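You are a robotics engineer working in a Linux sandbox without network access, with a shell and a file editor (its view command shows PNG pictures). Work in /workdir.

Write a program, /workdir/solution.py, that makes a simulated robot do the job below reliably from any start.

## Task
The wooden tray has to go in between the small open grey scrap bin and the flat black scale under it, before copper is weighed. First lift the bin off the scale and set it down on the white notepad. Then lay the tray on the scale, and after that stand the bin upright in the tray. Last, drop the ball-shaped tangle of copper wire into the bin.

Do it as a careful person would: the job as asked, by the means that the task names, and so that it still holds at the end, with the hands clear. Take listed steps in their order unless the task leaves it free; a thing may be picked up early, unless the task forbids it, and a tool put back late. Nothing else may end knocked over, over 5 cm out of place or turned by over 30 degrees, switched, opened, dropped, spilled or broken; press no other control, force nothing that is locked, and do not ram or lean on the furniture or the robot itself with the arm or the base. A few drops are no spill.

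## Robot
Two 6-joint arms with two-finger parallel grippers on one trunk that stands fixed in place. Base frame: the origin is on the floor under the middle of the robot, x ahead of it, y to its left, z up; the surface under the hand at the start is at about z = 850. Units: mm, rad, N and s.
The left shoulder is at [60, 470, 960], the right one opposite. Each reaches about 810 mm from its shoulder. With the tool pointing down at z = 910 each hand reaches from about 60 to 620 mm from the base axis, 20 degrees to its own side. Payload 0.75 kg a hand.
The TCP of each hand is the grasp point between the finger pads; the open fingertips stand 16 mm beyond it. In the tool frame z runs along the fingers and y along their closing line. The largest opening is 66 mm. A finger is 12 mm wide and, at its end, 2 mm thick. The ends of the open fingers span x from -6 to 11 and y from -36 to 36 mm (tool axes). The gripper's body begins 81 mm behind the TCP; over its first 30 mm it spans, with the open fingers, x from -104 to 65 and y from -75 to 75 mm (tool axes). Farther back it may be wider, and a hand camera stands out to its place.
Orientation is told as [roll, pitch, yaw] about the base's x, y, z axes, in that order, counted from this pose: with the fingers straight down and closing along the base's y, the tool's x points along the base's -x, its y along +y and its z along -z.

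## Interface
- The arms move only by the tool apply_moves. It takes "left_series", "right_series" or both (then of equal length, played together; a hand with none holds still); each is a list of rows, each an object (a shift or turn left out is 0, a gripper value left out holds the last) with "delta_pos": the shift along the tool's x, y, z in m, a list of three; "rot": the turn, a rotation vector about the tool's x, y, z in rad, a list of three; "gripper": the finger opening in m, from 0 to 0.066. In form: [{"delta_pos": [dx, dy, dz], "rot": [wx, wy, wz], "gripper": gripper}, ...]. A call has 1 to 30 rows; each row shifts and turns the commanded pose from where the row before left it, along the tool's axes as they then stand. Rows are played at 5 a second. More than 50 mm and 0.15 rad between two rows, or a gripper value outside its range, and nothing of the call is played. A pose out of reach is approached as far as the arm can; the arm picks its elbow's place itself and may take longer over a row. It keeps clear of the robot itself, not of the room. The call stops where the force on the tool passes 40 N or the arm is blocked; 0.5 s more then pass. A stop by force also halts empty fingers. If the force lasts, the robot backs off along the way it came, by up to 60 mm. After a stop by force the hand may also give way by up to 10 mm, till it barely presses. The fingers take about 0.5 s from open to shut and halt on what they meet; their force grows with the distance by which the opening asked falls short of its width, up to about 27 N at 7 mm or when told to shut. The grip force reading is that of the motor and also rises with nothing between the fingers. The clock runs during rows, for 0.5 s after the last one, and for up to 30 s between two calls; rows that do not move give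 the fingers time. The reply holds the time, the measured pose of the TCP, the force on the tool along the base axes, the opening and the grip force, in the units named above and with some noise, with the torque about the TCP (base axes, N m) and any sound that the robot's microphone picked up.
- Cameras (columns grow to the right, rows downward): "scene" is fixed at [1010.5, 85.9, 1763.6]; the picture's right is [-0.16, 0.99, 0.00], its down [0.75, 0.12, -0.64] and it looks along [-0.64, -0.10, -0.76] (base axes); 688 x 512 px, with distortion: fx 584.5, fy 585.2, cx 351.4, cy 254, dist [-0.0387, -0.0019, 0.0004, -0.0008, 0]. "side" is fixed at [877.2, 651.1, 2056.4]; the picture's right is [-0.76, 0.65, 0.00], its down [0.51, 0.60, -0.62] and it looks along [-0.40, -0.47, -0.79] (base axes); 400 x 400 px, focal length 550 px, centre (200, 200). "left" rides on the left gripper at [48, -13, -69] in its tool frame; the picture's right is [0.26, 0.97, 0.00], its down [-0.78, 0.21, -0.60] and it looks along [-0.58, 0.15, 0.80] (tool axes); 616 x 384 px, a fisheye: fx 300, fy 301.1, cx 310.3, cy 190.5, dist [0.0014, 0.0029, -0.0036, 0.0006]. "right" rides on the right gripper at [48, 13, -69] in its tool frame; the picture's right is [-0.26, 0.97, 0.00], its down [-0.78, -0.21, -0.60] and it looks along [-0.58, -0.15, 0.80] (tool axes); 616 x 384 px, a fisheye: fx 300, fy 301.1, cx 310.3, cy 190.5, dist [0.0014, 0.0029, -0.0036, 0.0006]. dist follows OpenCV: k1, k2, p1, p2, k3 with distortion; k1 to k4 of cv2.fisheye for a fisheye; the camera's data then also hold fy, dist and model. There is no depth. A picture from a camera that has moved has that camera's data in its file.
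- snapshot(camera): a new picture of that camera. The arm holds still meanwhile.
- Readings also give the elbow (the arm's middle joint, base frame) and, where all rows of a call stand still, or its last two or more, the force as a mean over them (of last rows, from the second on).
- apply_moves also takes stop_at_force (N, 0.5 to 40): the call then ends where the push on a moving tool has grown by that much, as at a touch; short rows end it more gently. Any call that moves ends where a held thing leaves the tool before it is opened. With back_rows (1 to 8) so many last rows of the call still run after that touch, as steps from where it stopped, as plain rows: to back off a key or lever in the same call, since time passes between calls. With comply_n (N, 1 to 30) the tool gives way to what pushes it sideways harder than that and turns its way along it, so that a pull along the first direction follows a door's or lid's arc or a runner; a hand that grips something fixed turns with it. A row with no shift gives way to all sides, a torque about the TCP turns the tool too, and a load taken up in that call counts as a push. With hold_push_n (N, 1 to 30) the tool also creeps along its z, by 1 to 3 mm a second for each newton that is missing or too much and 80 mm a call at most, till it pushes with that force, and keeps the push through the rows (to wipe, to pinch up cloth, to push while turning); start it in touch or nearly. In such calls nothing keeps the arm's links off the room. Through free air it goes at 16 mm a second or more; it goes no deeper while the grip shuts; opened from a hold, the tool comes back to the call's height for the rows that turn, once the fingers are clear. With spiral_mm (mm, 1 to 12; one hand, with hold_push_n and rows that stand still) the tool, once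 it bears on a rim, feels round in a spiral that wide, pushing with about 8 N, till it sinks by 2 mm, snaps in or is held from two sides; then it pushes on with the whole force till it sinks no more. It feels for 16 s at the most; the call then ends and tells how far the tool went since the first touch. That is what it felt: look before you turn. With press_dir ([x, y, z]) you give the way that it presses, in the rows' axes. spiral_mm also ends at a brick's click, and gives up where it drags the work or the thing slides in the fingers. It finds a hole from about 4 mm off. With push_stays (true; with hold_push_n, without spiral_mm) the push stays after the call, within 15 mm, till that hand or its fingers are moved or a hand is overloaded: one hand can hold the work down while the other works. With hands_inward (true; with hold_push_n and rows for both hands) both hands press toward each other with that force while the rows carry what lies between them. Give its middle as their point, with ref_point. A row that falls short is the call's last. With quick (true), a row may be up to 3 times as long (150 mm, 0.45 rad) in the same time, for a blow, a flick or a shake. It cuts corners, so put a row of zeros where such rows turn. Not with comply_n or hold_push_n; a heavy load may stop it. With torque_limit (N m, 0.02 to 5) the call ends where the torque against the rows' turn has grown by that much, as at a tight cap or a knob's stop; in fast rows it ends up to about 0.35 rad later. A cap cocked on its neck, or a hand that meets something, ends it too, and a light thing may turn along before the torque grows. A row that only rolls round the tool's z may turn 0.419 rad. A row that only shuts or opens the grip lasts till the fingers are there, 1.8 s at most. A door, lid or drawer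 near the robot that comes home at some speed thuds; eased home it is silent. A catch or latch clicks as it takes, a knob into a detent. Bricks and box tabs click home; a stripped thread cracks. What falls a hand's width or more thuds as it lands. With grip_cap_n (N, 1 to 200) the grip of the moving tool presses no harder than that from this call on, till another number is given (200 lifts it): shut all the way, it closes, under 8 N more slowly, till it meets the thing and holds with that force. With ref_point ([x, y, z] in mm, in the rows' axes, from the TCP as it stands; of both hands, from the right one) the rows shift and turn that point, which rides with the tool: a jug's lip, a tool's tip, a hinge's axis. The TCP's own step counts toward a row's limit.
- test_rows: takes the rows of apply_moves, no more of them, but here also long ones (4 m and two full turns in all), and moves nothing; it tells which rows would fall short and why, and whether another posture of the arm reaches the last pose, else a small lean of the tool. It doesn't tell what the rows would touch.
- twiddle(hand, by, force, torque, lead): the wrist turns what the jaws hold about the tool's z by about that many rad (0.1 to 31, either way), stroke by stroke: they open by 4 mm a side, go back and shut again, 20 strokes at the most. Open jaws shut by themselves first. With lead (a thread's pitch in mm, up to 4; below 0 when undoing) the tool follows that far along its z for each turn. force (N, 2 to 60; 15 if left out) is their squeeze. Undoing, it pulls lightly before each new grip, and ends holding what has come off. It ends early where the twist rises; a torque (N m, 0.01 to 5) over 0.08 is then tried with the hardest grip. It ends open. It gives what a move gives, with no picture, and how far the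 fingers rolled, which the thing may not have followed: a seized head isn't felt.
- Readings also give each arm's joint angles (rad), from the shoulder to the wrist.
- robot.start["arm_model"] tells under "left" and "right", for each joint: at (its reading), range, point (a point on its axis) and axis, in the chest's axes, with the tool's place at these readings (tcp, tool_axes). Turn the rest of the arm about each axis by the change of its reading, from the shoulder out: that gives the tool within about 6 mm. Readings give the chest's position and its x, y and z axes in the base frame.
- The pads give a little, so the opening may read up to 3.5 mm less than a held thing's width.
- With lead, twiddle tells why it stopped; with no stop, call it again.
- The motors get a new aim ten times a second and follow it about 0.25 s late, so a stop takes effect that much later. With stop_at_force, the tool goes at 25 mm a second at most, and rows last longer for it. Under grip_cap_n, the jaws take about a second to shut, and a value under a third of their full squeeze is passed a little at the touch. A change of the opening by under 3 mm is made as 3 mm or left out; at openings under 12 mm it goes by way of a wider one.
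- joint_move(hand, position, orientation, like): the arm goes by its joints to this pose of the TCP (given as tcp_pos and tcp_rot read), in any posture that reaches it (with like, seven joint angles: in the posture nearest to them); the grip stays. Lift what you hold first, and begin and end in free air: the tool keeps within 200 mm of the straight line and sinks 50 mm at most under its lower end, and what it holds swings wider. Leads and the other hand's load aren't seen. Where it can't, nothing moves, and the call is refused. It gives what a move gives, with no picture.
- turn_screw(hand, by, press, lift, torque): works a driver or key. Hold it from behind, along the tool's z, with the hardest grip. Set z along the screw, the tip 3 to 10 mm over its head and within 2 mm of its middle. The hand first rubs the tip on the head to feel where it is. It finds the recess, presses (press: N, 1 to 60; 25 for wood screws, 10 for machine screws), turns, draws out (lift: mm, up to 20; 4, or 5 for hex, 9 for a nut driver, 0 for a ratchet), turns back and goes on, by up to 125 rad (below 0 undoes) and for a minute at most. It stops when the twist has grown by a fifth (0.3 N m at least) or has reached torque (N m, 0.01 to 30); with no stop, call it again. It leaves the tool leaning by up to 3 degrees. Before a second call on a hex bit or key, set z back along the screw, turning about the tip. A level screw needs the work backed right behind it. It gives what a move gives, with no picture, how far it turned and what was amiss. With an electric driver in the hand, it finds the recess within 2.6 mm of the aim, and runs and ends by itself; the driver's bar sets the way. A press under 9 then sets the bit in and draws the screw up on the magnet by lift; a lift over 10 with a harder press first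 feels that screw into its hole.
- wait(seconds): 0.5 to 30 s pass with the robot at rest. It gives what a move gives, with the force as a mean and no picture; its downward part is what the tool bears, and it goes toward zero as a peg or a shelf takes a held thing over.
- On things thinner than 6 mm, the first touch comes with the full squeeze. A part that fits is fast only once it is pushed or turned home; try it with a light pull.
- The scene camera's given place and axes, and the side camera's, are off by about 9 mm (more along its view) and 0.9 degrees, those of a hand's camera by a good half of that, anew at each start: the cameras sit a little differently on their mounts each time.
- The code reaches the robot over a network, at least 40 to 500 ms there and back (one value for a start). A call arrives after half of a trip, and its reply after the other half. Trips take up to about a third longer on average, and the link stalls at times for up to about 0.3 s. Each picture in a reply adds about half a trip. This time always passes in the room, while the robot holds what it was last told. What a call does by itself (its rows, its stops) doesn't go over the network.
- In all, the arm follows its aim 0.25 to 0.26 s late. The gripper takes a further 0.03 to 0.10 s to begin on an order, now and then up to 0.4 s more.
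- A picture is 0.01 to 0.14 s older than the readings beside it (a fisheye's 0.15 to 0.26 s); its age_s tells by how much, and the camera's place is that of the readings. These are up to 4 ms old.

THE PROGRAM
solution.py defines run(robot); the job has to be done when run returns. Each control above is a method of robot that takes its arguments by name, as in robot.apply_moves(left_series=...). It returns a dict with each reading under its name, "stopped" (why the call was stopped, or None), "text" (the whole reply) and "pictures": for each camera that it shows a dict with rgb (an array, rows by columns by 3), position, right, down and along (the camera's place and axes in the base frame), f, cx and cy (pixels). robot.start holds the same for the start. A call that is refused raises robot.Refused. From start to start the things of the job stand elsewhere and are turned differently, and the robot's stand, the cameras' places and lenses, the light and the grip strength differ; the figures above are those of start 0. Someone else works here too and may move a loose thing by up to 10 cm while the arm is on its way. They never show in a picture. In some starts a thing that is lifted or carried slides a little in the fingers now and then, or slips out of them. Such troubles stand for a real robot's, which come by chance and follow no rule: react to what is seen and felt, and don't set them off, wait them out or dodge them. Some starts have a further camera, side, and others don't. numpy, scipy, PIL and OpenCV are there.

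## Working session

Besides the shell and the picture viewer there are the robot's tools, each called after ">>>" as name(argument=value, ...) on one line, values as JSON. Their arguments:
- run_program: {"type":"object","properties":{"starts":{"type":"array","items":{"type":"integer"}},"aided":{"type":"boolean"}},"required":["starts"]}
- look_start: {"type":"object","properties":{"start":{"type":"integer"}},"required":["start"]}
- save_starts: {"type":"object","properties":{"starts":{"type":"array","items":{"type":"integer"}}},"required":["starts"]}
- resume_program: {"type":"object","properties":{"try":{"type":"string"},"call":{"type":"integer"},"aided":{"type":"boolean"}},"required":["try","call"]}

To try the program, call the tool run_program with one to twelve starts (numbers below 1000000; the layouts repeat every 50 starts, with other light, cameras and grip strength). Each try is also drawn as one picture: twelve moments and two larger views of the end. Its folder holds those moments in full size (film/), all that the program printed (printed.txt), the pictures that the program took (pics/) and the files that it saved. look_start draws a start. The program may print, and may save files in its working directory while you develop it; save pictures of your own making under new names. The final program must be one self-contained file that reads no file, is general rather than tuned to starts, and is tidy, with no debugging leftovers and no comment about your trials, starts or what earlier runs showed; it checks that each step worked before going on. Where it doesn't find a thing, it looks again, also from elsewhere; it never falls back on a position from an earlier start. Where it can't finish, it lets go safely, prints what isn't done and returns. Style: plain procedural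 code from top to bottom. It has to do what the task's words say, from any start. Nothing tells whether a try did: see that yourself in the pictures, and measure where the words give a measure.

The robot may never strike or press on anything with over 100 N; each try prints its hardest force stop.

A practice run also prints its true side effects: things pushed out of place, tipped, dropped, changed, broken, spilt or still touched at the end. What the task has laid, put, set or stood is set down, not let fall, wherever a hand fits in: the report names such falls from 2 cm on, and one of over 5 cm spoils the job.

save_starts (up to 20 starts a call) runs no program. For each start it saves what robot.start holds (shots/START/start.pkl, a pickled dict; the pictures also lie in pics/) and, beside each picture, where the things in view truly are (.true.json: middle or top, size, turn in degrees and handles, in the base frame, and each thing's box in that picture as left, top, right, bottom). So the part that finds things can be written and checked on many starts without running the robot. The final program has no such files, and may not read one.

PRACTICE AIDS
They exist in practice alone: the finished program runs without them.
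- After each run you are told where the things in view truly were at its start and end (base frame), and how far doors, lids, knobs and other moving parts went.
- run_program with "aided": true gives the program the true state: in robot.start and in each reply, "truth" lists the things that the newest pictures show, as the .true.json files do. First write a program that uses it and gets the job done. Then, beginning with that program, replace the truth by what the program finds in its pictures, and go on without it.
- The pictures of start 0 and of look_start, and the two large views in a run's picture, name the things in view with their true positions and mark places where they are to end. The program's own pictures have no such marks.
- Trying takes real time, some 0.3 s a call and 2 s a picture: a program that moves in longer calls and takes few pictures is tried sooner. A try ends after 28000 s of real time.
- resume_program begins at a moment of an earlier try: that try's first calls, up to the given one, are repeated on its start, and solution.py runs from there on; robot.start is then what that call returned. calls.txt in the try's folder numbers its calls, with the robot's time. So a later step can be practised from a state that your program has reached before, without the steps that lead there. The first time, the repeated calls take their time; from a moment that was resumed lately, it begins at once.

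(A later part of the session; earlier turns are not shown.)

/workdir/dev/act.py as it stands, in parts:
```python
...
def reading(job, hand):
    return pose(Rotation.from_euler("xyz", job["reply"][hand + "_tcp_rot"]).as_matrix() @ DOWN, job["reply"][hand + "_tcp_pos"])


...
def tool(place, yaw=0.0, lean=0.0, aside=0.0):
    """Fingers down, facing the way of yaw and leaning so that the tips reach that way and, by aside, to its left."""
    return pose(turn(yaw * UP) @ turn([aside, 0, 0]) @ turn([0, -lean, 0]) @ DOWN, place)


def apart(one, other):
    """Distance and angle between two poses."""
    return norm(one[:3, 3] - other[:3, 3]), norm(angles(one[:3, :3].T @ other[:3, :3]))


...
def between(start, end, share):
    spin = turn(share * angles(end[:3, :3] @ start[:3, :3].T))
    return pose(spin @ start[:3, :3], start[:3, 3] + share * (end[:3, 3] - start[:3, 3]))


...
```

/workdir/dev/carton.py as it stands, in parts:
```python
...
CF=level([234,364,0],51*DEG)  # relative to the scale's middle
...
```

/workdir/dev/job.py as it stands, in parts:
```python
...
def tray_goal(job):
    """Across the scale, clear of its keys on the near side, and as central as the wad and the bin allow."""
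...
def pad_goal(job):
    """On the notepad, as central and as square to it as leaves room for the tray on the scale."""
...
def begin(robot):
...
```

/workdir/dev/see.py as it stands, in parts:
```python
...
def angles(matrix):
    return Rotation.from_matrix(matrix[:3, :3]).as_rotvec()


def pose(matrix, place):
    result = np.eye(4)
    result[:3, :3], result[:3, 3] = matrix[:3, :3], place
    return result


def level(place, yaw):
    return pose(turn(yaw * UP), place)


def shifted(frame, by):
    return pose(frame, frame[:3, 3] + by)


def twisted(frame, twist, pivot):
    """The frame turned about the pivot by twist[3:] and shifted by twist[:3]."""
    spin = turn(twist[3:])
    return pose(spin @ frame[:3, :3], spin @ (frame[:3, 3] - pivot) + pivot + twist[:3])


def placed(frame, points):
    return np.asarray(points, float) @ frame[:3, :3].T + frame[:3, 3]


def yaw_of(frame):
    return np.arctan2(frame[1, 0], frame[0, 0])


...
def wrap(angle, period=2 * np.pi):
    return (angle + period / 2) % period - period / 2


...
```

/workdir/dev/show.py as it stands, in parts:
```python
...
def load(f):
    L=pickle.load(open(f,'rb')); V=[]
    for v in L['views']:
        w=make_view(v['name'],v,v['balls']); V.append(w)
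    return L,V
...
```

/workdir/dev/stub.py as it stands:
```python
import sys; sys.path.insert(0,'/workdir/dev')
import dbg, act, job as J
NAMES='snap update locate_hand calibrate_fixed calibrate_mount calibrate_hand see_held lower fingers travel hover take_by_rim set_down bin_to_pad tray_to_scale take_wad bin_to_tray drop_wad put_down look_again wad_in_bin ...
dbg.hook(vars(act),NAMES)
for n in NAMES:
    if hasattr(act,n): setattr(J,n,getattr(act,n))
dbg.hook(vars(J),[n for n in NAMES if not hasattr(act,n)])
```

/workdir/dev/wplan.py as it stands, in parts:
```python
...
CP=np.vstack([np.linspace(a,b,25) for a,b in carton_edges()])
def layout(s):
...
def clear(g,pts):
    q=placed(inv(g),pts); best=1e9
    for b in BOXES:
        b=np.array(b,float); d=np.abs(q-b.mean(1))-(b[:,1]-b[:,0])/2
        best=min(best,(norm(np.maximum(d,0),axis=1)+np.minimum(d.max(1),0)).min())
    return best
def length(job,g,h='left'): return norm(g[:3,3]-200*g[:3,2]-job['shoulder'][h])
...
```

View /workdir/runs/016_start37/film.png

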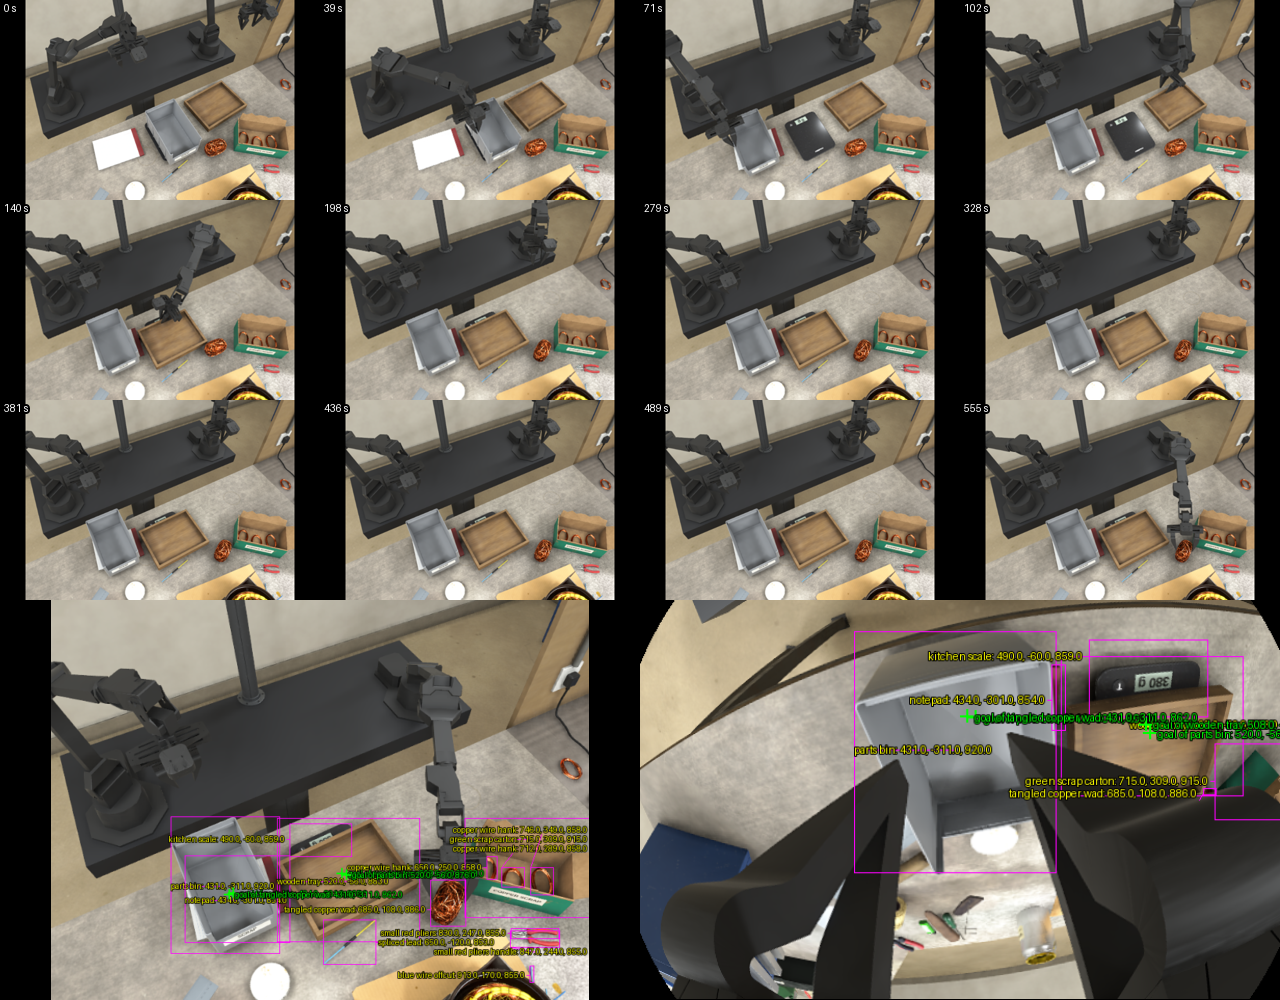

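```bash
cd /workdir/dev; cat > t10.py <<'E'
from wplan import *
for s in range(40):
    job=layout(s); P=job['poses']; w=P['wad']; pts=placed(P['scale']@CF,CP)
    P['bin']=pad_goal(job); tg=tray_goal(job)
    tp=placed(tg,SHAPES['tray']['points']); 
    floor=np.array([[x,y,850] for x in np.arange(-200,20,15)+w[0,3] for y in np.arange(-60,200,15)+w[1,3]])
    allp=np.vstack([pts,tp,floor])
    az=np.arctan2(w[1,3]-470,w[0,3]-60); mis=wrap(yaw_of(w)-az,np.pi); d=norm(w[:2,3]-[60,470])
    opts=[]
    for ph in range(-60,61,5):
        for L in range(20,61,5):
            for a in (0,10):
                g=tool([*w[:2,3],892],az+ph*DEG,L*DEG,a*DEG)
                sk=abs(wrap(ph*DEG-mis,np.pi))/DEG
                c=clear(g,allp); l=length(job,shifted(g,20*UP))
                opts.append((max(0,l-535)+2*max(0,20-c)+0.1*L+a*.5,sk,ph,L,a,round(c),round(l)))
    f=lambda o:'cost %3.0f sk%3.0f ph%4d L%d a%2d c%3d l%d'%o
    print('%2d'%s,w[:2,3],'d%.0f mis %3.0f'%(d,mis/DEG),'|',f(min(o for o in opts if o[1]<=42)),'|',f(min(opts)))
E
python3 t10.py; cat wadx.py
```

```text
 0 [648. 110.] d689 mis -60 | cost  58 sk 40 ph -20 L55 a10 c -4 l534 | cost  42 sk 55 ph  -5 L50 a 0 c  6 l543
 1 [628.  81.] d688 mis -53 | cost  55 sk 38 ph -15 L55 a10 c -2 l530 | cost  41 sk 63 ph  10 L55 a 0 c  2 l532
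 2 [618. 195.] d622 mis  45 | cost  10 sk 35 ph  10 L35 a 0 c 17 l523 | cost  10 sk 35 ph  10 L35 a 0 c 17 l523
 3 [591. 129.] d631 mis  30 | cost   4 sk 30 ph   0 L35 a 0 c 20 l529 | cost   4 sk 30 ph   0 L35 a 0 c 20 l529
 4 [649. 138.] d676 mis -55 | cost  66 sk 35 ph -20 L45 a10 c -4 l543 | cost  26 sk 65 ph  10 L50 a 0 c  9 l532
 5 [590. 186.] d601 mis  26 | cost   2 sk 21 ph   5 L25 a 0 c 24 l534 | cost   2 sk 21 ph   5 L25 a 0 c 24 l534
 6 [637. 136.] d667 mis  35 | cost  28 sk 30 ph   5 L45 a 0 c  8 l534 | cost  28 sk 30 ph   5 L45 a 0 c  8 l534
 7 [559.  88.] d628 mis  39 | cost   4 sk 34 ph   5 L35 a 0 c 22 l527 | cost   4 sk 34 ph   5 L35 a 0 c 22 l527
 8 [640. 161.] d657 mis -43 | cost  29 sk 33 ph -10 L45 a 0 c  8 l527 | cost  29 sk 33 ph -10 L45 a 0 c  8 l527
 9 [629.  54.] d705 mis -54 | cost  71 sk 39 ph -15 L60 a10 c-10 l536 | cost  55 sk 64 ph  10 L60 a 0 c -3 l538
10 [604. 176.] d618 mis  21 | cost   3 sk 16 ph   5 L30 a 0 c 21 l534 | cost   3 sk 16 ph   5 L30 a 0 c 21 l534
11 [603.  87.] d664 mis  22 | cost  15 sk 27 ph  -5 L45 a 0 c 15 l532 | cost  15 sk 27 ph  -5 L45 a 0 c 15 l532
12 [609. 186.] d618 mis  40 | cost   3 sk 30 ph  10 L30 a 0 c 21 l535 | cost   3 sk 30 ph  10 L30 a 0 c 21 l535
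13 [628. 108.] d674 mis -52 | cost  35 sk 37 ph -15 L50 a 0 c  5 l533 | cost  30 sk 42 ph -10 L50 a 0 c  7 l530
14 [629.  76.] d692 mis  47 | cost  41 sk 42 ph   5 L55 a 0 c  2 l533 | cost  41 sk 42 ph   5 L55 a 0 c  2 l533
15 [631. 168.] d646 mis -73 | cost  30 sk 33 ph -40 L40 a10 c 14 l544 | cost  18 sk 63 ph -10 L40 a 0 c 13 l530
16 [697. 158.] d709 mis -70 | cost  86 sk 35 ph -35 L50 a10 c  5 l581 | cost  57 sk 65 ph  -5 L60 a 0 c -3 l539
17 [646.  65.] d712 mis -63 | cost  78 sk 38 ph -25 L60 a 0 c -2 l563 | cost  70 sk 58 ph  -5 L60 a 0 c -8 l542
18 [670. 170.] d680 mis  26 | cost  25 sk 41 ph -15 L55 a 0 c 10 l527 | cost  25 sk 41 ph -15 L55 a 0 c 10 l527
19 [670. 170.] d680 mis  26 | cost  25 sk 41 ph -15 L55 a 0 c 10 l527 | cost  25 sk 41 ph -15 L55 a 0 c 10 l527
20 [639. 115.] d679 mis -57 | cost  57 sk 22 ph -35 L45 a10 c  9 l560 | cost  36 sk 47 ph -10 L50 a 0 c  5 l535
21 [626. 197.] d628 mis  33 | cost  19 sk 23 ph  10 L40 a 0 c 13 l513 | cost  19 sk 23 ph  10 L40 a 0 c 13 l513
22 [628. 159.] d648 mis  31 | cost  26 sk  6 ph  25 L45 a 0 c  9 l531 | cost  26 sk  6 ph  25 L45 a 0 c  9 l531
23 [613. 189.] d620 mis  39 | cost   4 sk 34 ph   5 L30 a 0 c 20 l536 | cost   4 sk 34 ph   5 L30 a 0 c 20 l536
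24 [605. 180.] d617 mis  29 | cost   3 sk 19 ph  10 L30 a 0 c 21 l534 | cost   3 sk 19 ph  10 L30 a 0 c 21 l534
25 [649. 185.] d654 mis -61 | cost  47 sk 41 ph -20 L40 a10 c  1 l535 | cost  24 sk 66 ph   5 L45 a 0 c 10 l522
26 [684. 158.] d698 mis -73 | cost  81 sk 38 ph -35 L55 a10 c -2 l561 | cost  47 sk 58 ph -15 L60 a 0 c -1 l535
27 [673. 184.] d676 mis   2 | cost  36 sk  2 ph   0 L45 a 0 c  8 l543 | cost  36 sk  2 ph   0 L45 a 0 c  8 l543
28 [620. 120.] d660 mis  32 | cost  25 sk 37 ph  -5 L45 a 0 c 10 l528 | cost  16 sk 42 ph -10 L45 a 0 c 14 l530
29 [632. 146.] d657 mis -55 | cost  30 sk 35 ph -20 L45 a 0 c  7 l535 | cost  30 sk 35 ph -20 L45 a 0 c  7 l535
30 [636.  78.] d697 mis -69 | cost  73 sk 39 ph -30 L60 a 0 c -3 l556 | cost  56 sk 54 ph -15 L60 a 0 c -5 l534
31 [597. 139.] d631 mis -62 | cost  27 sk 37 ph -25 L35 a10 c 11 l528 | cost   4 sk 57 ph  -5 L35 a 0 c 20 l529
32 [691. 169.] d699 mis -86 | cost  90 sk 41 ph -45 L35 a10 c 17 l612 | cost  46 sk 71 ph -15 L60 a 0 c  1 l536
33 [619. 131.] d654 mis  10 | cost  20 sk 10 ph   0 L40 a 0 c 12 l536 | cost  20 sk 10 ph   0 L40 a 0 c 12 l536
34 [640.  87.] d695 mis -65 | cost  61 sk 40 ph -25 L60 a 0 c -2 l546 | cost  52 sk 45 ph -20 L60 a 0 c -2 l538
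35 [624.  79.] d686 mis  45 | cost  41 sk 35 ph  10 L55 a 0 c  2 l530 | cost  39 sk 50 ph  -5 L50 a 0 c  5 l540
36 [601. 135.] d636 mis  14 | cost   6 sk 19 ph  -5 L35 a 0 c 19 l535 | cost   6 sk 19 ph  -5 L35 a 0 c 19 l535
37 [653.  86.] d706 mis -63 | cost  73 sk 38 ph -25 L60 a10 c -5 l548 | cost  19 sk 63 ph   0 L60 a 0 c 14 l536
38 [639. 134.] d669 mis -35 | cost  30 sk 40 ph   5 L45 a 0 c  8 l537 | cost  30 sk 40 ph   5 L45 a 0 c  8 l537
39 [640. 180.] d648 mis -64 | cost  42 sk 39 ph -25 L40 a10 c  4 l532 | cost  19 sk 64 ph   0 L40 a 0 c 12 l530
import sys; sys.path.insert(0,'/workdir/dev')
from stub import *
from job import *
import job as J
def T(): 
    t=dbg.D['truth']['wad']; return f"{t['centre']} y{t['yaw']} t{t['tilt']} size{t['size']}"
def wad_true(job):
    t=dbg.D['truth']['wad']; return inv(dbg.D['G'])@level([*t['centre'][:2],850],(t['yaw']+90)*DEG)
def attempt(job,head,delta=0,lean=0,aside=0,along=0,z=38,side=0,hand='left',lift=25):
    P=job['poses']
    def goal():
        w=max((P['wad'],P['wad']@level([0,0,0],np.pi)),key=lambda f:f[:2,0]@[np.cos(head*DEG),np.sin(head*DEG)])
        return w@tool([along,side,z],delta*DEG,lean*DEG,aside*DEG)
    fingers(job,hand,66)
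    g=goal()
    def back(g,d):
        c=g[:3,1]; u=UP-c*c[2]; return shifted(g,d*u/norm(u))
    travel(job,hand,back(g,65))
    *views,close=snap(job,*job['fixed'],hand)
    update(job,views,'wad',TABLE)
    locate_hand(job,close,spreads(4,3,1.2,1.2))
    g=goal(); before=T()
    print('try',head,delta,lean,aside,along,z,side,'strain %.0f'%strain(job,hand,g),before)
    move(job,hand,back(g,55),1.5)
    for d in range(45,-1,-9):
        step(job,hand,back(g,d),6)
    step(job,hand,g,6)
    r=job['reply']; miss=(inv(g)@hand_pose(job,hand))[:3,3]; F=r[hand+'_force']
    snap(job,'scene',hand); print('   down miss',miss,'F',F,'g',r[hand+'_grip_width'],T())
    w=fingers(job,hand,0); fo=job['reply'][hand+'_finger_force']
    job['grips']['wad']=inv(P['wad'])@hand_pose(job,hand)
    try:
        move(job,hand,shifted(hand_pose(job,hand),lift*UP),4,40,8)
    except Trouble as e: print('   ',e)
    snap(job,'scene',hand); print('   shut',w,fo,'lifted',job['reply'][hand+'_grip_width'],T())
def put(job,xy,yaw,hand='left'):
    g=level([*xy,TABLE],yaw*DEG); gr=job['grips']['wad']
    g=min((g,g@level([0,0,0],np.pi)),key=lambda f:apart(f@gr,hand_pose(job,hand))[1])
    move(job,hand,shifted(g,25*UP)@gr,4,50,15)
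    lower(job,hand,g@gr); fingers(job,hand,66)
    move(job,hand,shifted(hand_pose(job,hand),70*UP),5,15,8)
    job['poses']['wad']=g; snap(job,'scene'); print('   put',T())
    job['poses']['wad']=wad_true(job)
def spin(job,by,head,lean=42,z=28,hand='left'):
    P=job['poses']; sh=job['shoulder'][hand]
    fingers(job,hand,0)
    def way(k,out=0,up=0):
        w=P['wad']; w=max((w,w@level([0,0,0],np.pi)),key=lambda f:f[:2,0]@(w[:2,3]-sh[:2]))
        tip=placed(w@level([0,0,0],k*DEG),[33,-np.sign(by)*(30+out),z+up])
        g=tool(tip,head*DEG,lean*DEG); return shifted(g,-16*g[:3,2])
    travel(job,hand,way(0,22,65))
    *views,close=snap(job,*job['fixed'],hand)
    update(job,views,'wad',TABLE); locate_hand(job,close,spreads(4,3,1.2,1.2))
    print('spin',by,T(),'strain',strain(job,hand,way(by)))
    move(job,hand,way(0,18),3,25,10)
    for k in np.linspace(0,by,5):
        step(job,hand,way(k),5); snap(job,'scene'); print('   ',k,(inv(way(k))@hand_pose(job,hand))[:3,3],job['reply'][hand+'_force'],T())
    move(job,hand,way(by,25,10),8); move(job,hand,way(by,25,75),8)
    P['wad']=P['wad']@level([0,0,0],by*DEG)
    update(job,snap(job,*job['fixed']),'wad',TABLE)
```

```bash
cd /workdir/dev; sed -e "s/tp=placed(tg,SHAPES\['tray'\]\['points'\]);/tp=np.vstack([placed(P['tray'],SHAPES['tray']['points']),placed(shifted(P['scale'],6*UP),SHAPES['scale']['points'])]);/" -e "s/print('%2d'%s,w\[:2,3\],/print('%2d'%s,w[:2,3],P['tray'][:2,3],/" t10.py > t11.py; python3 t11.py
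```

```text
 0 [648. 110.] [391. 268.] d689 mis -60 | cost  50 sk 30 ph -30 L40 a10 c 20 l576 | cost   6 sk 65 ph   5 L55 a 0 c 21 l531
 1 [628.  81.] [392. 215.] d688 mis -53 | cost  55 sk 38 ph -15 L55 a10 c -2 l530 | cost  10 sk 68 ph  15 L55 a 0 c 18 l536
 2 [618. 195.] [367. 326.] d622 mis  45 | cost   4 sk 20 ph  25 L35 a 0 c 32 l533 | cost   4 sk 20 ph  25 L35 a 0 c 32 l533
 3 [591. 129.] [370. 255.] d631 mis  30 | cost   4 sk 15 ph  15 L35 a 0 c 26 l534 | cost   4 sk 15 ph  15 L35 a 0 c 26 l534
 4 [649. 138.] [383. 255.] d676 mis -55 | cost  66 sk 35 ph -20 L45 a10 c -4 l543 | cost   6 sk 75 ph  20 L55 a 0 c 20 l529
 5 [590. 186.] [366. 285.] d601 mis  26 | cost   2 sk 21 ph   5 L25 a 0 c 32 l534 | cost   2 sk 21 ph   5 L25 a 0 c 32 l534
 6 [637. 136.] [384. 272.] d667 mis  35 | cost   5 sk 15 ph  20 L50 a 0 c 26 l531 | cost   5 sk 15 ph  20 L50 a 0 c 26 l531
 7 [559.  88.] [368. 187.] d628 mis  39 | cost   4 sk 19 ph  20 L35 a 0 c 29 l535 | cost   4 sk 19 ph  20 L35 a 0 c 29 l535
 8 [640. 161.] [389. 364.] d657 mis -43 | cost   4 sk 38 ph  -5 L45 a 0 c 20 l525 | cost   4 sk 38 ph  -5 L45 a 0 c 20 l525
 9 [629.  54.] [357. 251.] d705 mis -54 | cost  23 sk 39 ph -15 L55 a 0 c 21 l552 | cost  16 sk 49 ph  -5 L55 a 0 c 21 l546
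10 [604. 176.] [383. 373.] d618 mis  21 | cost   3 sk 16 ph   5 L30 a 0 c 35 l534 | cost   3 sk 16 ph   5 L30 a 0 c 35 l534
11 [603.  87.] [370. 203.] d664 mis  22 | cost   6 sk  8 ph  30 L55 a 0 c 21 l533 | cost   6 sk  8 ph  30 L55 a 0 c 21 l533
12 [609. 186.] [410. 280.] d618 mis  40 | cost   3 sk 30 ph  10 L30 a 0 c 27 l535 | cost   3 sk 30 ph  10 L30 a 0 c 27 l535
13 [628. 108.] [400. 323.] d674 mis -52 | cost  12 sk 37 ph -15 L50 a10 c 19 l526 | cost   5 sk 47 ph  -5 L50 a 0 c 25 l527
14 [629.  76.] [367. 246.] d692 mis  47 | cost   6 sk 37 ph  10 L55 a 0 c 21 l536 | cost   6 sk 37 ph  10 L55 a 0 c 21 l536
15 [631. 168.] [370. 281.] d646 mis -73 | cost  25 sk 38 ph -35 L35 a10 c 19 l549 | cost   4 sk 68 ph  -5 L40 a 0 c 21 l529
16 [697. 158.] [430. 331.] d709 mis -70 | cost  73 sk 40 ph -30 L40 a10 c 18 l595 | cost  20 sk 70 ph   0 L55 a 0 c 21 l550
17 [646.  65.] [373. 300.] d712 mis -63 | cost  42 sk 38 ph -25 L55 a 0 c 21 l572 | cost  23 sk 63 ph   0 L55 a 0 c 21 l553
18 [670. 170.] [421. 397.] d680 mis  26 | cost   5 sk 21 ph   5 L50 a 0 c 28 l533 | cost   5 sk 21 ph   5 L50 a 0 c 28 l533
19 [670. 170.] [408. 289.] d680 mis  26 | cost   5 sk 21 ph   5 L50 a 0 c 28 l533 | cost   5 sk 21 ph   5 L50 a 0 c 28 l533
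20 [639. 115.] [380. 321.] d679 mis -57 | cost  47 sk 37 ph -20 L50 a10 c  1 l534 | cost   5 sk 62 ph   5 L50 a 0 c 26 l533
21 [626. 197.] [395. 280.] d628 mis  33 | cost   4 sk 13 ph  20 L35 a 0 c 21 l535 | cost   4 sk 13 ph  20 L35 a 0 c 21 l535
22 [628. 159.] [395. 230.] d648 mis  31 | cost  14 sk  6 ph  25 L45 a 0 c 15 l531 | cost  14 sk  6 ph  25 L45 a 0 c 15 l531
23 [613. 189.] [373. 338.] d620 mis  39 | cost   4 sk 14 ph  25 L35 a 0 c 39 l531 | cost   4 sk 14 ph  25 L35 a 0 c 39 l531
24 [605. 180.] [366. 278.] d617 mis  29 | cost   3 sk 19 ph  10 L30 a 0 c 32 l534 | cost   3 sk 19 ph  10 L30 a 0 c 32 l534
25 [649. 185.] [352. 334.] d654 mis -61 | cost  47 sk 41 ph -20 L40 a10 c  1 l535 | cost   4 sk 81 ph  20 L45 a 0 c 21 l532
26 [684. 158.] [442. 313.] d698 mis -73 | cost  67 sk 38 ph -35 L40 a10 c 18 l588 | cost   8 sk 73 ph   0 L55 a 0 c 21 l538
27 [673. 184.] [425. 301.] d676 mis   2 | cost   5 sk  3 ph   5 L50 a 0 c 26 l530 | cost   5 sk  3 ph   5 L50 a 0 c 26 l530
28 [620. 120.] [397. 285.] d660 mis  32 | cost   4 sk 17 ph  15 L45 a 0 c 33 l533 | cost   4 sk 17 ph  15 L45 a 0 c 33 l533
29 [632. 146.] [368. 270.] d657 mis -55 | cost   4 sk 40 ph -15 L45 a 0 c 21 l530 | cost   4 sk 40 ph -15 L45 a 0 c 21 l530
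30 [636.  78.] [355. 250.] d697 mis -69 | cost  36 sk 39 ph -30 L50 a10 c 22 l561 | cost   8 sk 69 ph   0 L55 a 0 c 21 l537
31 [597. 139.] [373. 249.] d631 mis -62 | cost  27 sk 37 ph -25 L35 a10 c 11 l528 | cost   4 sk 57 ph  -5 L35 a 0 c 20 l529
32 [691. 169.] [414. 313.] d699 mis -86 | cost  87 sk 41 ph -45 L35 a10 c 19 l612 | cost  10 sk 86 ph   0 L55 a 0 c 21 l539
33 [619. 131.] [390. 256.] d654 mis  10 | cost   4 sk  0 ph  10 L45 a 0 c 27 l523 | cost   4 sk  0 ph  10 L45 a 0 c 27 l523
34 [640.  87.] [378. 274.] d695 mis -65 | cost  34 sk 40 ph -25 L50 a10 c 18 l554 | cost   6 sk 65 ph   0 L55 a 0 c 21 l535
35 [624.  79.] [344. 211.] d686 mis  45 | cost   6 sk 30 ph  15 L55 a 0 c 21 l534 | cost   6 sk 30 ph  15 L55 a 0 c 21 l534
36 [601. 135.] [395. 230.] d636 mis  14 | cost   4 sk  9 ph   5 L35 a 0 c 21 l535 | cost   4 sk  9 ph   5 L35 a 0 c 21 l535
37 [653.  86.] [449. 236.] d706 mis -63 | cost  73 sk 38 ph -25 L60 a10 c -5 l548 | cost  51 sk 68 ph   5 L50 a 0 c  9 l560
38 [639. 134.] [375. 252.] d669 mis -35 | cost  10 sk 40 ph   5 L50 a10 c 23 l526 | cost   5 sk 50 ph  15 L50 a 0 c 21 l529
39 [640. 180.] [360. 261.] d648 mis -64 | cost  42 sk 39 ph -25 L40 a10 c  4 l532 | cost   4 sk 74 ph  10 L40 a 0 c 23 l533
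```

View /workdir/shots/32/pics/000_scene.png

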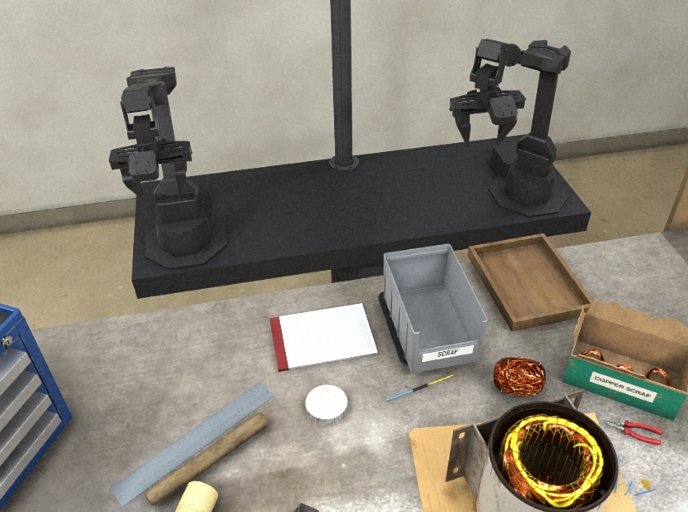

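```bash
cd /workdir/dev; cat > t12.py <<'E'
from wplan import *
for s in range(40):
    job=layout(s); P=job['poses']; w=P['wad']; pts=placed(P['scale']@CF,CP)
    P['bin']=pad_goal(job); tg=tray_goal(job)
    tp=placed(tg,SHAPES['tray']['points']); 
    floor=np.array([[x,y,850] for x in np.arange(-200,20,15)+w[0,3] for y in np.arange(-60,200,15)+w[1,3]])
    allp=np.vstack([pts,tp,floor])
    az=np.arctan2(w[1,3]-470,w[0,3]-60); mis=wrap(yaw_of(w)-az,np.pi); d=norm(w[:2,3]-[60,470])
    o=''
    for back,z in((0,42),(12,46)):
      opts=[]
      for ph in range(-30,31,5):
        for L in range(25,61,5):
                g=level([*w[:2,3],850],az+ph*DEG)@tool([-back,0,z],0,L*DEG)
                c=clear(g,allp); l=length(job,shifted(g,20*UP))
                opts.append((max(0,l-545)+2*max(0,20-c)+0.1*L,ph,L,round(c),round(l)))
      o+='| cost %3.0f ph%4d L%d c%3d l%d '%min(opts)
    print('%2d'%s,w[:2,3],(w-P['scale'])[:2,3],'aside %3.0f d%.0f mis %3.0f'%(tg[1,3]-P['scale'][1,3],d,mis/DEG),o)
E
python3 t12.py
```

```text
 0 [648. 110.] [208. 120.] aside   0 d689 mis -60 | cost  34 ph  -5 L50 c  6 l543 | cost  21 ph  -5 L45 c 12 l546 
 1 [628.  81.] [188. 141.] aside   0 d688 mis -53 | cost  36 ph  -5 L50 c  5 l542 | cost  20 ph   5 L45 c 12 l545 
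 2 [618. 195.] [178. 155.] aside  -4 d622 mis  45 | cost  10 ph  10 L35 c 17 l523 | cost   3 ph  10 L30 c 20 l528 
 3 [591. 129.] [151. 139.] aside -28 d631 mis  30 | cost   4 ph -10 L35 c 25 l531 | cost   3 ph -10 L30 c 25 l537 
 4 [649. 138.] [209. 148.] aside   0 d676 mis -55 | cost  26 ph  10 L45 c  9 l545 | cost  24 ph  10 L45 c 10 l535 
 5 [590. 186.] [150. 146.] aside -24 d601 mis  26 | cost   2 ph -15 L25 c 21 l537 | cost   2 ph -15 L25 c 20 l527 
 6 [637. 136.] [197. 146.] aside   0 d667 mis  35 | cost  27 ph   5 L40 c 11 l549 | cost  13 ph  10 L40 c 15 l540 
 7 [559.  88.] [119. 148.] aside -24 d628 mis  39 | cost   3 ph -10 L30 c 33 l545 | cost   3 ph -20 L30 c 20 l540 
 8 [640. 161.] [200. 121.] aside   0 d657 mis -43 | cost  23 ph -10 L40 c 10 l541 | cost  11 ph  -5 L35 c 16 l544 
 9 [629.  54.] [189.  64.] aside   0 d705 mis -54 | cost  52 ph  10 L60 c -3 l538 | cost  41 ph  20 L55 c  4 l548 
10 [604. 176.] [164. 136.] aside -28 d618 mis  21 | cost   3 ph -10 L30 c 25 l535 | cost   2 ph -10 L25 c 25 l541 
11 [603.  87.] [163. 147.] aside -16 d664 mis  22 | cost  13 ph   0 L40 c 16 l546 | cost   5 ph   0 L40 c 20 l535 
12 [609. 186.] [169. 146.] aside -24 d618 mis  40 | cost   3 ph   0 L30 c 22 l533 | cost   2 ph   0 L25 c 23 l539 
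13 [628. 108.] [188. 118.] aside   0 d674 mis -52 | cost  25 ph -10 L45 c 10 l543 | cost  13 ph -10 L40 c 17 l547 
14 [629.  76.] [189. 136.] aside   0 d692 mis  47 | cost  34 ph   5 L50 c  6 l546 | cost  23 ph   0 L45 c 12 l547 
15 [631. 168.] [191. 128.] aside   0 d646 mis -73 | cost  14 ph -10 L35 c 15 l546 | cost   4 ph  -5 L35 c 21 l533 
16 [697. 158.] [207. 118.] aside   0 d709 mis -70 | cost  49 ph -10 L55 c  2 l553 | cost  36 ph -15 L55 c  5 l546 
17 [646.  65.] [206.  75.] aside   0 d712 mis -63 | cost  60 ph -20 L60 c -2 l555 | cost  46 ph -20 L60 c  0 l545 
18 [670. 170.] [180. 130.] aside -24 d680 mis  26 | cost  22 ph -15 L50 c 12 l539 | cost  13 ph -10 L45 c 16 l538 
19 [670. 170.] [180. 130.] aside -24 d680 mis  26 | cost  22 ph -15 L50 c 12 l539 | cost  13 ph -10 L45 c 16 l538 
20 [639. 115.] [199. 125.] aside   0 d679 mis -57 | cost  29 ph  -5 L45 c  8 l546 | cost  19 ph  -5 L45 c 13 l535 
21 [626. 197.] [186. 157.] aside   0 d628 mis  33 | cost  19 ph  10 L40 c 13 l513 | cost   8 ph  15 L30 c 18 l537 
22 [628. 159.] [188. 169.] aside   0 d648 mis  31 | cost  23 ph  20 L40 c 10 l539 | cost  11 ph  20 L40 c 16 l529 
23 [613. 189.] [173. 149.] aside -16 d620 mis  39 | cost   3 ph   5 L30 c 20 l536 | cost   2 ph   5 L25 c 22 l542 
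24 [605. 180.] [165. 140.] aside -28 d617 mis  29 | cost   3 ph -10 L30 c 21 l534 | cost   2 ph -10 L25 c 21 l540 
25 [649. 185.] [209. 145.] aside   0 d654 mis -61 | cost  23 ph   5 L40 c 10 l537 | cost  21 ph   5 L35 c 11 l542 
26 [684. 158.] [194. 118.] aside   0 d698 mis -73 | cost  43 ph -15 L55 c  1 l545 | cost  28 ph -10 L50 c  8 l542 
27 [673. 184.] [183. 144.] aside   0 d676 mis   2 | cost  28 ph -10 L45 c  9 l546 | cost  13 ph   0 L40 c 16 l547 
28 [620. 120.] [180. 130.] aside -24 d660 mis  32 | cost  15 ph -10 L40 c 15 l545 | cost   5 ph  -5 L40 c 20 l532 
29 [632. 146.] [192. 106.] aside   0 d657 mis -55 | cost  26 ph -20 L40 c 11 l549 | cost  10 ph -15 L35 c 19 l549 
30 [636.  78.] [196.  88.] aside   0 d697 mis -69 | cost  51 ph -20 L55 c  0 l550 | cost  39 ph -25 L55 c  4 l547 
31 [597. 139.] [157. 149.] aside -32 d631 mis -62 | cost   3 ph   0 L30 c 23 l545 | cost   3 ph  -5 L30 c 20 l535 
32 [691. 169.] [201. 129.] aside   0 d699 mis -86 | cost  42 ph -15 L55 c  3 l547 | cost  28 ph  -5 L50 c  8 l541 
33 [619. 131.] [179. 141.] aside  -4 d654 mis  10 | cost  17 ph   0 L35 c 17 l551 | cost   4 ph   5 L35 c 21 l541 
34 [640.  87.] [200.  97.] aside   0 d695 mis -65 | cost  45 ph -15 L55 c  0 l543 | cost  33 ph -20 L50 c  8 l549 
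35 [624.  79.] [184. 139.] aside   0 d686 mis  45 | cost  34 ph  -5 L50 c  5 l540 | cost  20 ph   0 L45 c 12 l542 
36 [601. 135.] [161. 145.] aside -16 d636 mis  14 | cost   6 ph  -5 L35 c 19 l535 | cost   3 ph  -5 L30 c 21 l541 
37 [653.  86.] [163. 146.] aside -24 d706 mis -63 | cost  11 ph  -5 L55 c 18 l548 | cost   6 ph   0 L55 c 22 l535 
38 [639. 134.] [199. 144.] aside   0 d669 mis -35 | cost  28 ph   5 L40 c 11 l552 | cost  16 ph  10 L40 c 14 l543 
39 [640. 180.] [200. 140.] aside   0 d648 mis -64 | cost  18 ph   0 L35 c 13 l546 | cost  13 ph   5 L30 c 19 l552 
```

```bash
cd /workdir; cp solution.py dev/main_stub.py; cat > solution.py <<'E'
import sys; sys.path.insert(0,'/workdir/dev')
from job import *
import pickle
def run(robot):
    job=begin(robot); rng=np.random.default_rng(1); rec=[]
    strip=lambda r:{k:v for k,v in r.items() if k!='pictures'}
    for hand,sg in(('left',1),('right',-1)):
        aim=reading(job,hand)
        def go(goal,speed):
            nonlocal aim
            d,a=apart(aim,goal); n=int(min(30,1+max(d,250*a)//speed))
            way=[between(aim,goal,i/n) for i in range(n+1)]
            rows=[inv(b)@a for b,a in zip(way,way[1:])]
            job['reply']=robot.apply_moves(**{hand+'_series':[{"delta_pos":(r[:3,3]/1000).tolist(),"rot":angles(r).tolist()} for r in rows]})
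            aim=goal
            rec.append((hand,aim,strip(job['reply'])))
            if job['reply']['stopped']: print(job['reply']['stopped']); aim=reading(job,hand)
        for d,az,L,z in((330,-30,0,1100),(450,-40,10,1080),(540,-35,25,1060),(620,-38,40,1050),(680,-38,50,1050)):
            base=tool([60+d*np.cos(az*DEG),sg*(470+d*np.sin(az*DEG)),z],sg*(az+10)*DEG,L*DEG)
            go(base,25); print(hand,norm(base[:3,3]-200*base[:3,2]-job['shoulder'][hand]))
            for i in range(12):
                go(twisted(base,np.append(rng.normal(size=3)*[10,12,14],rng.normal(size=3)*3*DEG),base[:3,3]),rng.choice([5,15]))
            go(shifted(base,25*UP),10)
            for k in range(20,-16,-7): go(shifted(base,k*UP),4)
            for k in range(-8,28,7): go(shifted(base,k*UP),4)
        go(tool([290,sg*310,1130]),25)
    pickle.dump((strip(robot.start),rec),open('rec.pkl','wb'))
E
```

```text
(no output)
```

>>> run_program(starts=[37,2])

```text
start 37: the program ran to its end; ended at 361 s after 262 calls; force stops 0; side effects: none; picture: runs/017_start37/film.png
truly, at the start (base frame, mm): parts bin middle [510.0, -60.0, 931.0], turned 90.0 degrees; notepad middle [434.0, -301.0, 854.0], turned -7.0 degrees; wooden tray middle [449.0, 236.0, 865.0], turned -85.0 degrees; kitchen scale pan top [508.0, -60.0, 868.0], turned -90.0 degrees; wooden tray top [449.0, 236.0, 858.0], turned -85.0 degrees; tangled copper wad middle [653.0, 86.0, 886.0], turned 174.0 degrees; parts bin top [510.0, -60.0, 873.0], turned 90.0 degrees; kettle base plug middle [321.0, 800.0, 990.0], turned 90.0 degrees; kitchen scale middle [490.0, -60.0, 859.0], turned -90.0 degrees; copper wire hank middle [520.0, 680.0, 855.0], turned 69.0 degrees
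truly, at the end (base frame, mm): parts bin middle [512.0, -63.0, 931.0], turned 88.0 degrees; notepad middle [434.0, -301.0, 854.0], turned -7.0 degrees; wooden tray middle [449.0, 236.0, 865.0], turned -85.0 degrees; kitchen scale pan top [508.0, -60.0, 868.0], turned -90.0 degrees; wooden tray top [449.0, 236.0, 858.0], turned -85.0 degrees; tangled copper wad middle [653.0, 86.0, 886.0], turned 174.0 degrees; parts bin top [512.0, -63.0, 873.0], turned 88.0 degrees; kitchen scale middle [490.0, -60.0, 859.0], turned -90.0 degrees; varnish tin lid middle [650.0, -310.0, 857.0], turned 90.0 degrees
truly, parts that move: small red pliers handle turns from 0 (shut) to 32 (open) degrees: 0 at the start, 0 to 0 on the way, 0 at the end
left 473.8143096192853
left 522.8661006847506
left 536.6130817306645
left 550.5343667797043
left 573.0984070093568
right 473.8143096192853
right 522.8661006847506
right 536.6130817306645
right 550.5343667797043
right 573.0984070093568

start 2: the program ran to its end; ended at 427 s after 262 calls; force stops 0; side effects: none; picture: runs/017_start2/film.png
truly, at the start (base frame, mm): parts bin middle [460.0, 40.0, 931.0], turned 90.0 degrees; notepad middle [393.0, -191.0, 854.0], turned -96.0 degrees; wooden tray middle [367.0, 326.0, 865.0], turned 99.0 degrees; kitchen scale pan top [458.0, 40.0, 868.0], turned -90.0 degrees; wooden tray top [367.0, 326.0, 858.0], turned 99.0 degrees; tangled copper wad middle [618.0, 195.0, 886.0], turned 109.0 degrees; parts bin top [460.0, 40.0, 873.0], turned 90.0 degrees; kitchen scale middle [440.0, 40.0, 859.0], turned -90.0 degrees; steel rule middle [624.0, -464.0, 851.0], turned 122.0 degrees
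truly, at the end (base frame, mm): parts bin middle [456.0, 41.0, 931.0], turned 90.0 degrees; notepad middle [393.0, -191.0, 854.0], turned -96.0 degrees; wooden tray middle [367.0, 326.0, 865.0], turned 99.0 degrees; kitchen scale pan top [458.0, 40.0, 868.0], turned -90.0 degrees; wooden tray top [367.0, 326.0, 858.0], turned 99.0 degrees; tangled copper wad middle [618.0, 195.0, 886.0], turned 109.0 degrees; parts bin top [456.0, 41.0, 873.0], turned 90.0 degrees; kitchen scale middle [440.0, 40.0, 859.0], turned -90.0 degrees; varnish tin lid middle [600.0, -210.0, 857.0], turned 90.0 degrees; copper wire hank middle [622.0, 340.0, 858.0], turned 42.0 degrees; green scrap carton middle [674.0, 404.0, 915.0], turned 51.0 degrees
truly, parts that move: small red pliers handle turns from 0 (shut) to 32 (open) degrees: 0 at the start, 0 to 0 on the way, 0 at the end
left 474.03013936874237
left 523.0986743610183
left 536.8686469589773
left 550.7971445786031
left 573.3686177057953
right 473.96051842948833
right 522.994710561797
right 536.7665601291902
right 550.6804446049947
right 573.247662651245
```

```bash
cd /workdir/dev; cat > jf.py <<'E'
from job import *
import pickle,sys
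np.set_printoptions(precision=3,suppress=True,linewidth=200)
JO=[0,1,3,4,5,6]
def fk(st,hand,q):
    m=st['arm_model'][hand]; T=pose(np.array(st['chest axes']).T,st['chest position']); ax=[];pt=[]
    for j,a in zip(JO,q):
        axis=np.array(m['axis'][j]); p=np.array(m['point'][j]); ax.append(T[:3,:3]@axis); pt.append(placed(T,p))
        T=T@twisted(np.eye(4),np.append([0,0,0],axis/norm(axis)*(a-m['at'][j])),p)
    T=T@pose(np.array(m['tool_axes']).T,m['tcp']); ax=np.array(ax)
    return T,np.hstack([np.cross(ax,T[:3,3]-pt),ax]).T
def diff(a,b): return np.append((b-a)[:3,3],angles(b[:3,:3]@a[:3,:3].T))
def ik(st,hand,goal,q):
    for _ in range(8):
        T,J=fk(st,hand,q); q=q+np.linalg.solve(J,diff(T,goal))
    return q
if __name__=='__main__':
  import matplotlib; 
E
cat > jf2.py <<'E'
from jf import *
img=np.full((4*260,6*260,3),255,np.uint8); img2=img.copy(); row=0
for s in (37,2):
    st,rec=pickle.load(open(f'/workdir/runs/017_start{s}/rec.pkl','rb'))
    for hand in HANDS:
        Q=[];LAG=[];TAU=[];E=[]
        for h,aim,r in rec:
            if h!=hand: continue
            T=reading({'reply':r},h); q=np.array(r[h+'_joint angles'])[JO]; F,J=fk(st,h,q); E.append(diff(F,T))
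            q=ik(st,h,T,q); qa=ik(st,h,aim,q); _,J=fk(st,h,q)
            Q.append(q);LAG.append(qa-q);TAU.append(J.T@np.append(np.array(r[h+'_force'])/1000,r[h+'_wrist_torque']))
        Q,LAG,TAU,E=map(np.array,(Q,LAG,TAU,E)); print(s,hand,'fk err',np.abs(E).max(0))
        dq=np.diff(Q,axis=0,prepend=Q[:1])
        for j in range(6):
            k=np.polyfit(TAU[:,j],LAG[:,j],1); res=LAG[:,j]-np.polyval(k,TAU[:,j])
            up,dn=dq[:,j]>0.01,dq[:,j]<-0.01
            print('  j',j,'lag/tau mrad/Nm %.1f off %.1f res %.1f'%(k[0]*1e3,k[1]*1e3,res.std()*1e3),'| lag up %.1f±%.1f dn %.1f±%.1f'%(np.median(LAG[up,j])*1e3,LAG[up,j].std()*1e3,np.median(LAG[dn,j])*1e3,LAG[dn,j].std()*1e3),'tau up %.2f dn %.2f'%(np.median(TAU[up,j]),np.median(TAU[dn,j])))
            for i in range(len(Q)):
                col=(0,0,255) if up[i] else (255,0,0) if dn[i] else (0,160,0)
                cv2.circle(img,(int(j*260+2*i),int(row*260+130-LAG[i,j]*2500)),2,col,-1)
                cv2.circle(img2,(int(j*260+130+TAU[i,j]*(40 if j<3 else 200)),int(row*260+130-LAG[i,j]*2500)),2,col,-1)
        cv2.line(img,(0,row*260+130),(1560,row*260+130),(0,0,0),1)
        row+=1
cv2.imwrite('a.jpg',img);cv2.imwrite('b.jpg',img2)
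E
sed -i '/^if __name__/,$d' jf.py; python3 jf2.py
```

```text
37 left fk err [0.728 0.886 1.277 0.002 0.004 0.003]
  j 0 lag/tau mrad/Nm -1.0 off -2.9 res 3.0 | lag up 1.2±1.8 dn -6.7±1.4 tau up -0.20 dn 0.43
  j 1 lag/tau mrad/Nm 0.8 off -19.4 res 18.6 | lag up -0.4±4.7 dn -43.0±9.4 tau up 2.43 dn -0.80
  j 2 lag/tau mrad/Nm -1.8 off 2.3 res 5.3 | lag up 12.3±4.7 dn -9.2±6.1 tau up -5.89 dn 5.97
  j 3 lag/tau mrad/Nm 0.8 off 4.9 res 4.8 | lag up 11.5±3.5 dn 1.7±2.8 tau up -0.01 dn 0.01
  j 4 lag/tau mrad/Nm 0.9 off -1.6 res 5.0 | lag up 3.5±4.0 dn -6.2±3.7 tau up 2.55 dn -2.86
  j 5 lag/tau mrad/Nm 6.7 off -1.9 res 4.8 | lag up 1.2±3.1 dn -6.3±4.6 tau up -0.00 dn 0.01
37 right fk err [0.827 0.772 1.123 0.003 0.003 0.003]
  j 0 lag/tau mrad/Nm -2.5 off 4.8 res 3.5 | lag up 7.7±2.3 dn 0.4±2.3 tau up -0.56 dn 0.44
  j 1 lag/tau mrad/Nm 0.9 off -3.8 res 15.8 | lag up 15.2±3.4 dn -26.4±7.0 tau up 1.91 dn -0.12
  j 2 lag/tau mrad/Nm -2.0 off -11.7 res 6.2 | lag up -2.4±5.2 dn -20.1±7.4 tau up -4.69 dn 5.07
  j 3 lag/tau mrad/Nm -0.4 off -9.5 res 4.7 | lag up -6.8±4.7 dn -12.9±2.8 tau up 0.05 dn 0.06
  j 4 lag/tau mrad/Nm 1.2 off 5.9 res 5.7 | lag up 10.7±4.8 dn 0.2±4.2 tau up 2.22 dn -3.01
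  j 5 lag/tau mrad/Nm -8.3 off -0.7 res 6.0 | lag up 3.4±5.3 dn -3.8±6.0 tau up -0.00 dn 0.00
2 left fk err [0.894 0.789 1.218 0.003 0.003 0.002]
  j 0 lag/tau mrad/Nm -1.3 off 2.1 res 3.3 | lag up 5.5±2.6 dn -1.5±2.8 tau up -0.22 dn 0.44
  j 1 lag/tau mrad/Nm 1.2 off -14.4 res 19.3 | lag up 7.7±5.6 dn -37.7±10.6 tau up 2.15 dn -0.58
  j 2 lag/tau mrad/Nm -1.9 off -0.2 res 7.3 | lag up 8.1±7.4 dn -10.7±8.4 tau up -5.14 dn 5.49
  j 3 lag/tau mrad/Nm 3.9 off -6.0 res 4.0 | lag up -0.3±2.9 dn -8.2±3.6 tau up 0.04 dn -0.05
  j 4 lag/tau mrad/Nm 1.0 off 0.2 res 5.8 | lag up 4.6±5.3 dn -3.8±4.5 tau up 2.85 dn -2.92
  j 5 lag/tau mrad/Nm 14.9 off 1.3 res 4.6 | lag up 4.3±4.4 dn -2.0±3.7 tau up -0.00 dn 0.00
2 right fk err [0.837 0.897 1.168 0.003 0.003 0.002]
  j 0 lag/tau mrad/Nm -1.5 off -2.7 res 2.7 | lag up 1.0±2.2 dn -5.7±2.3 tau up -0.50 dn 0.36
  j 1 lag/tau mrad/Nm 0.7 off -15.9 res 15.9 | lag up 4.0±3.5 dn -37.8±8.8 tau up 2.15 dn -0.82
  j 2 lag/tau mrad/Nm -1.8 off -2.8 res 6.1 | lag up 6.0±6.4 dn -12.2±6.0 tau up -5.26 dn 5.74
  j 3 lag/tau mrad/Nm 3.8 off 4.0 res 4.9 | lag up 9.1±3.9 dn -0.1±3.6 tau up 0.06 dn 0.05
  j 4 lag/tau mrad/Nm 1.2 off -1.6 res 5.5 | lag up 3.9±3.6 dn -7.8±4.2 tau up 2.43 dn -3.25
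  j 5 lag/tau mrad/Nm -4.2 off -3.4 res 5.7 | lag up 1.1±5.0 dn -8.9±3.6 tau up 0.01 dn 0.02
```

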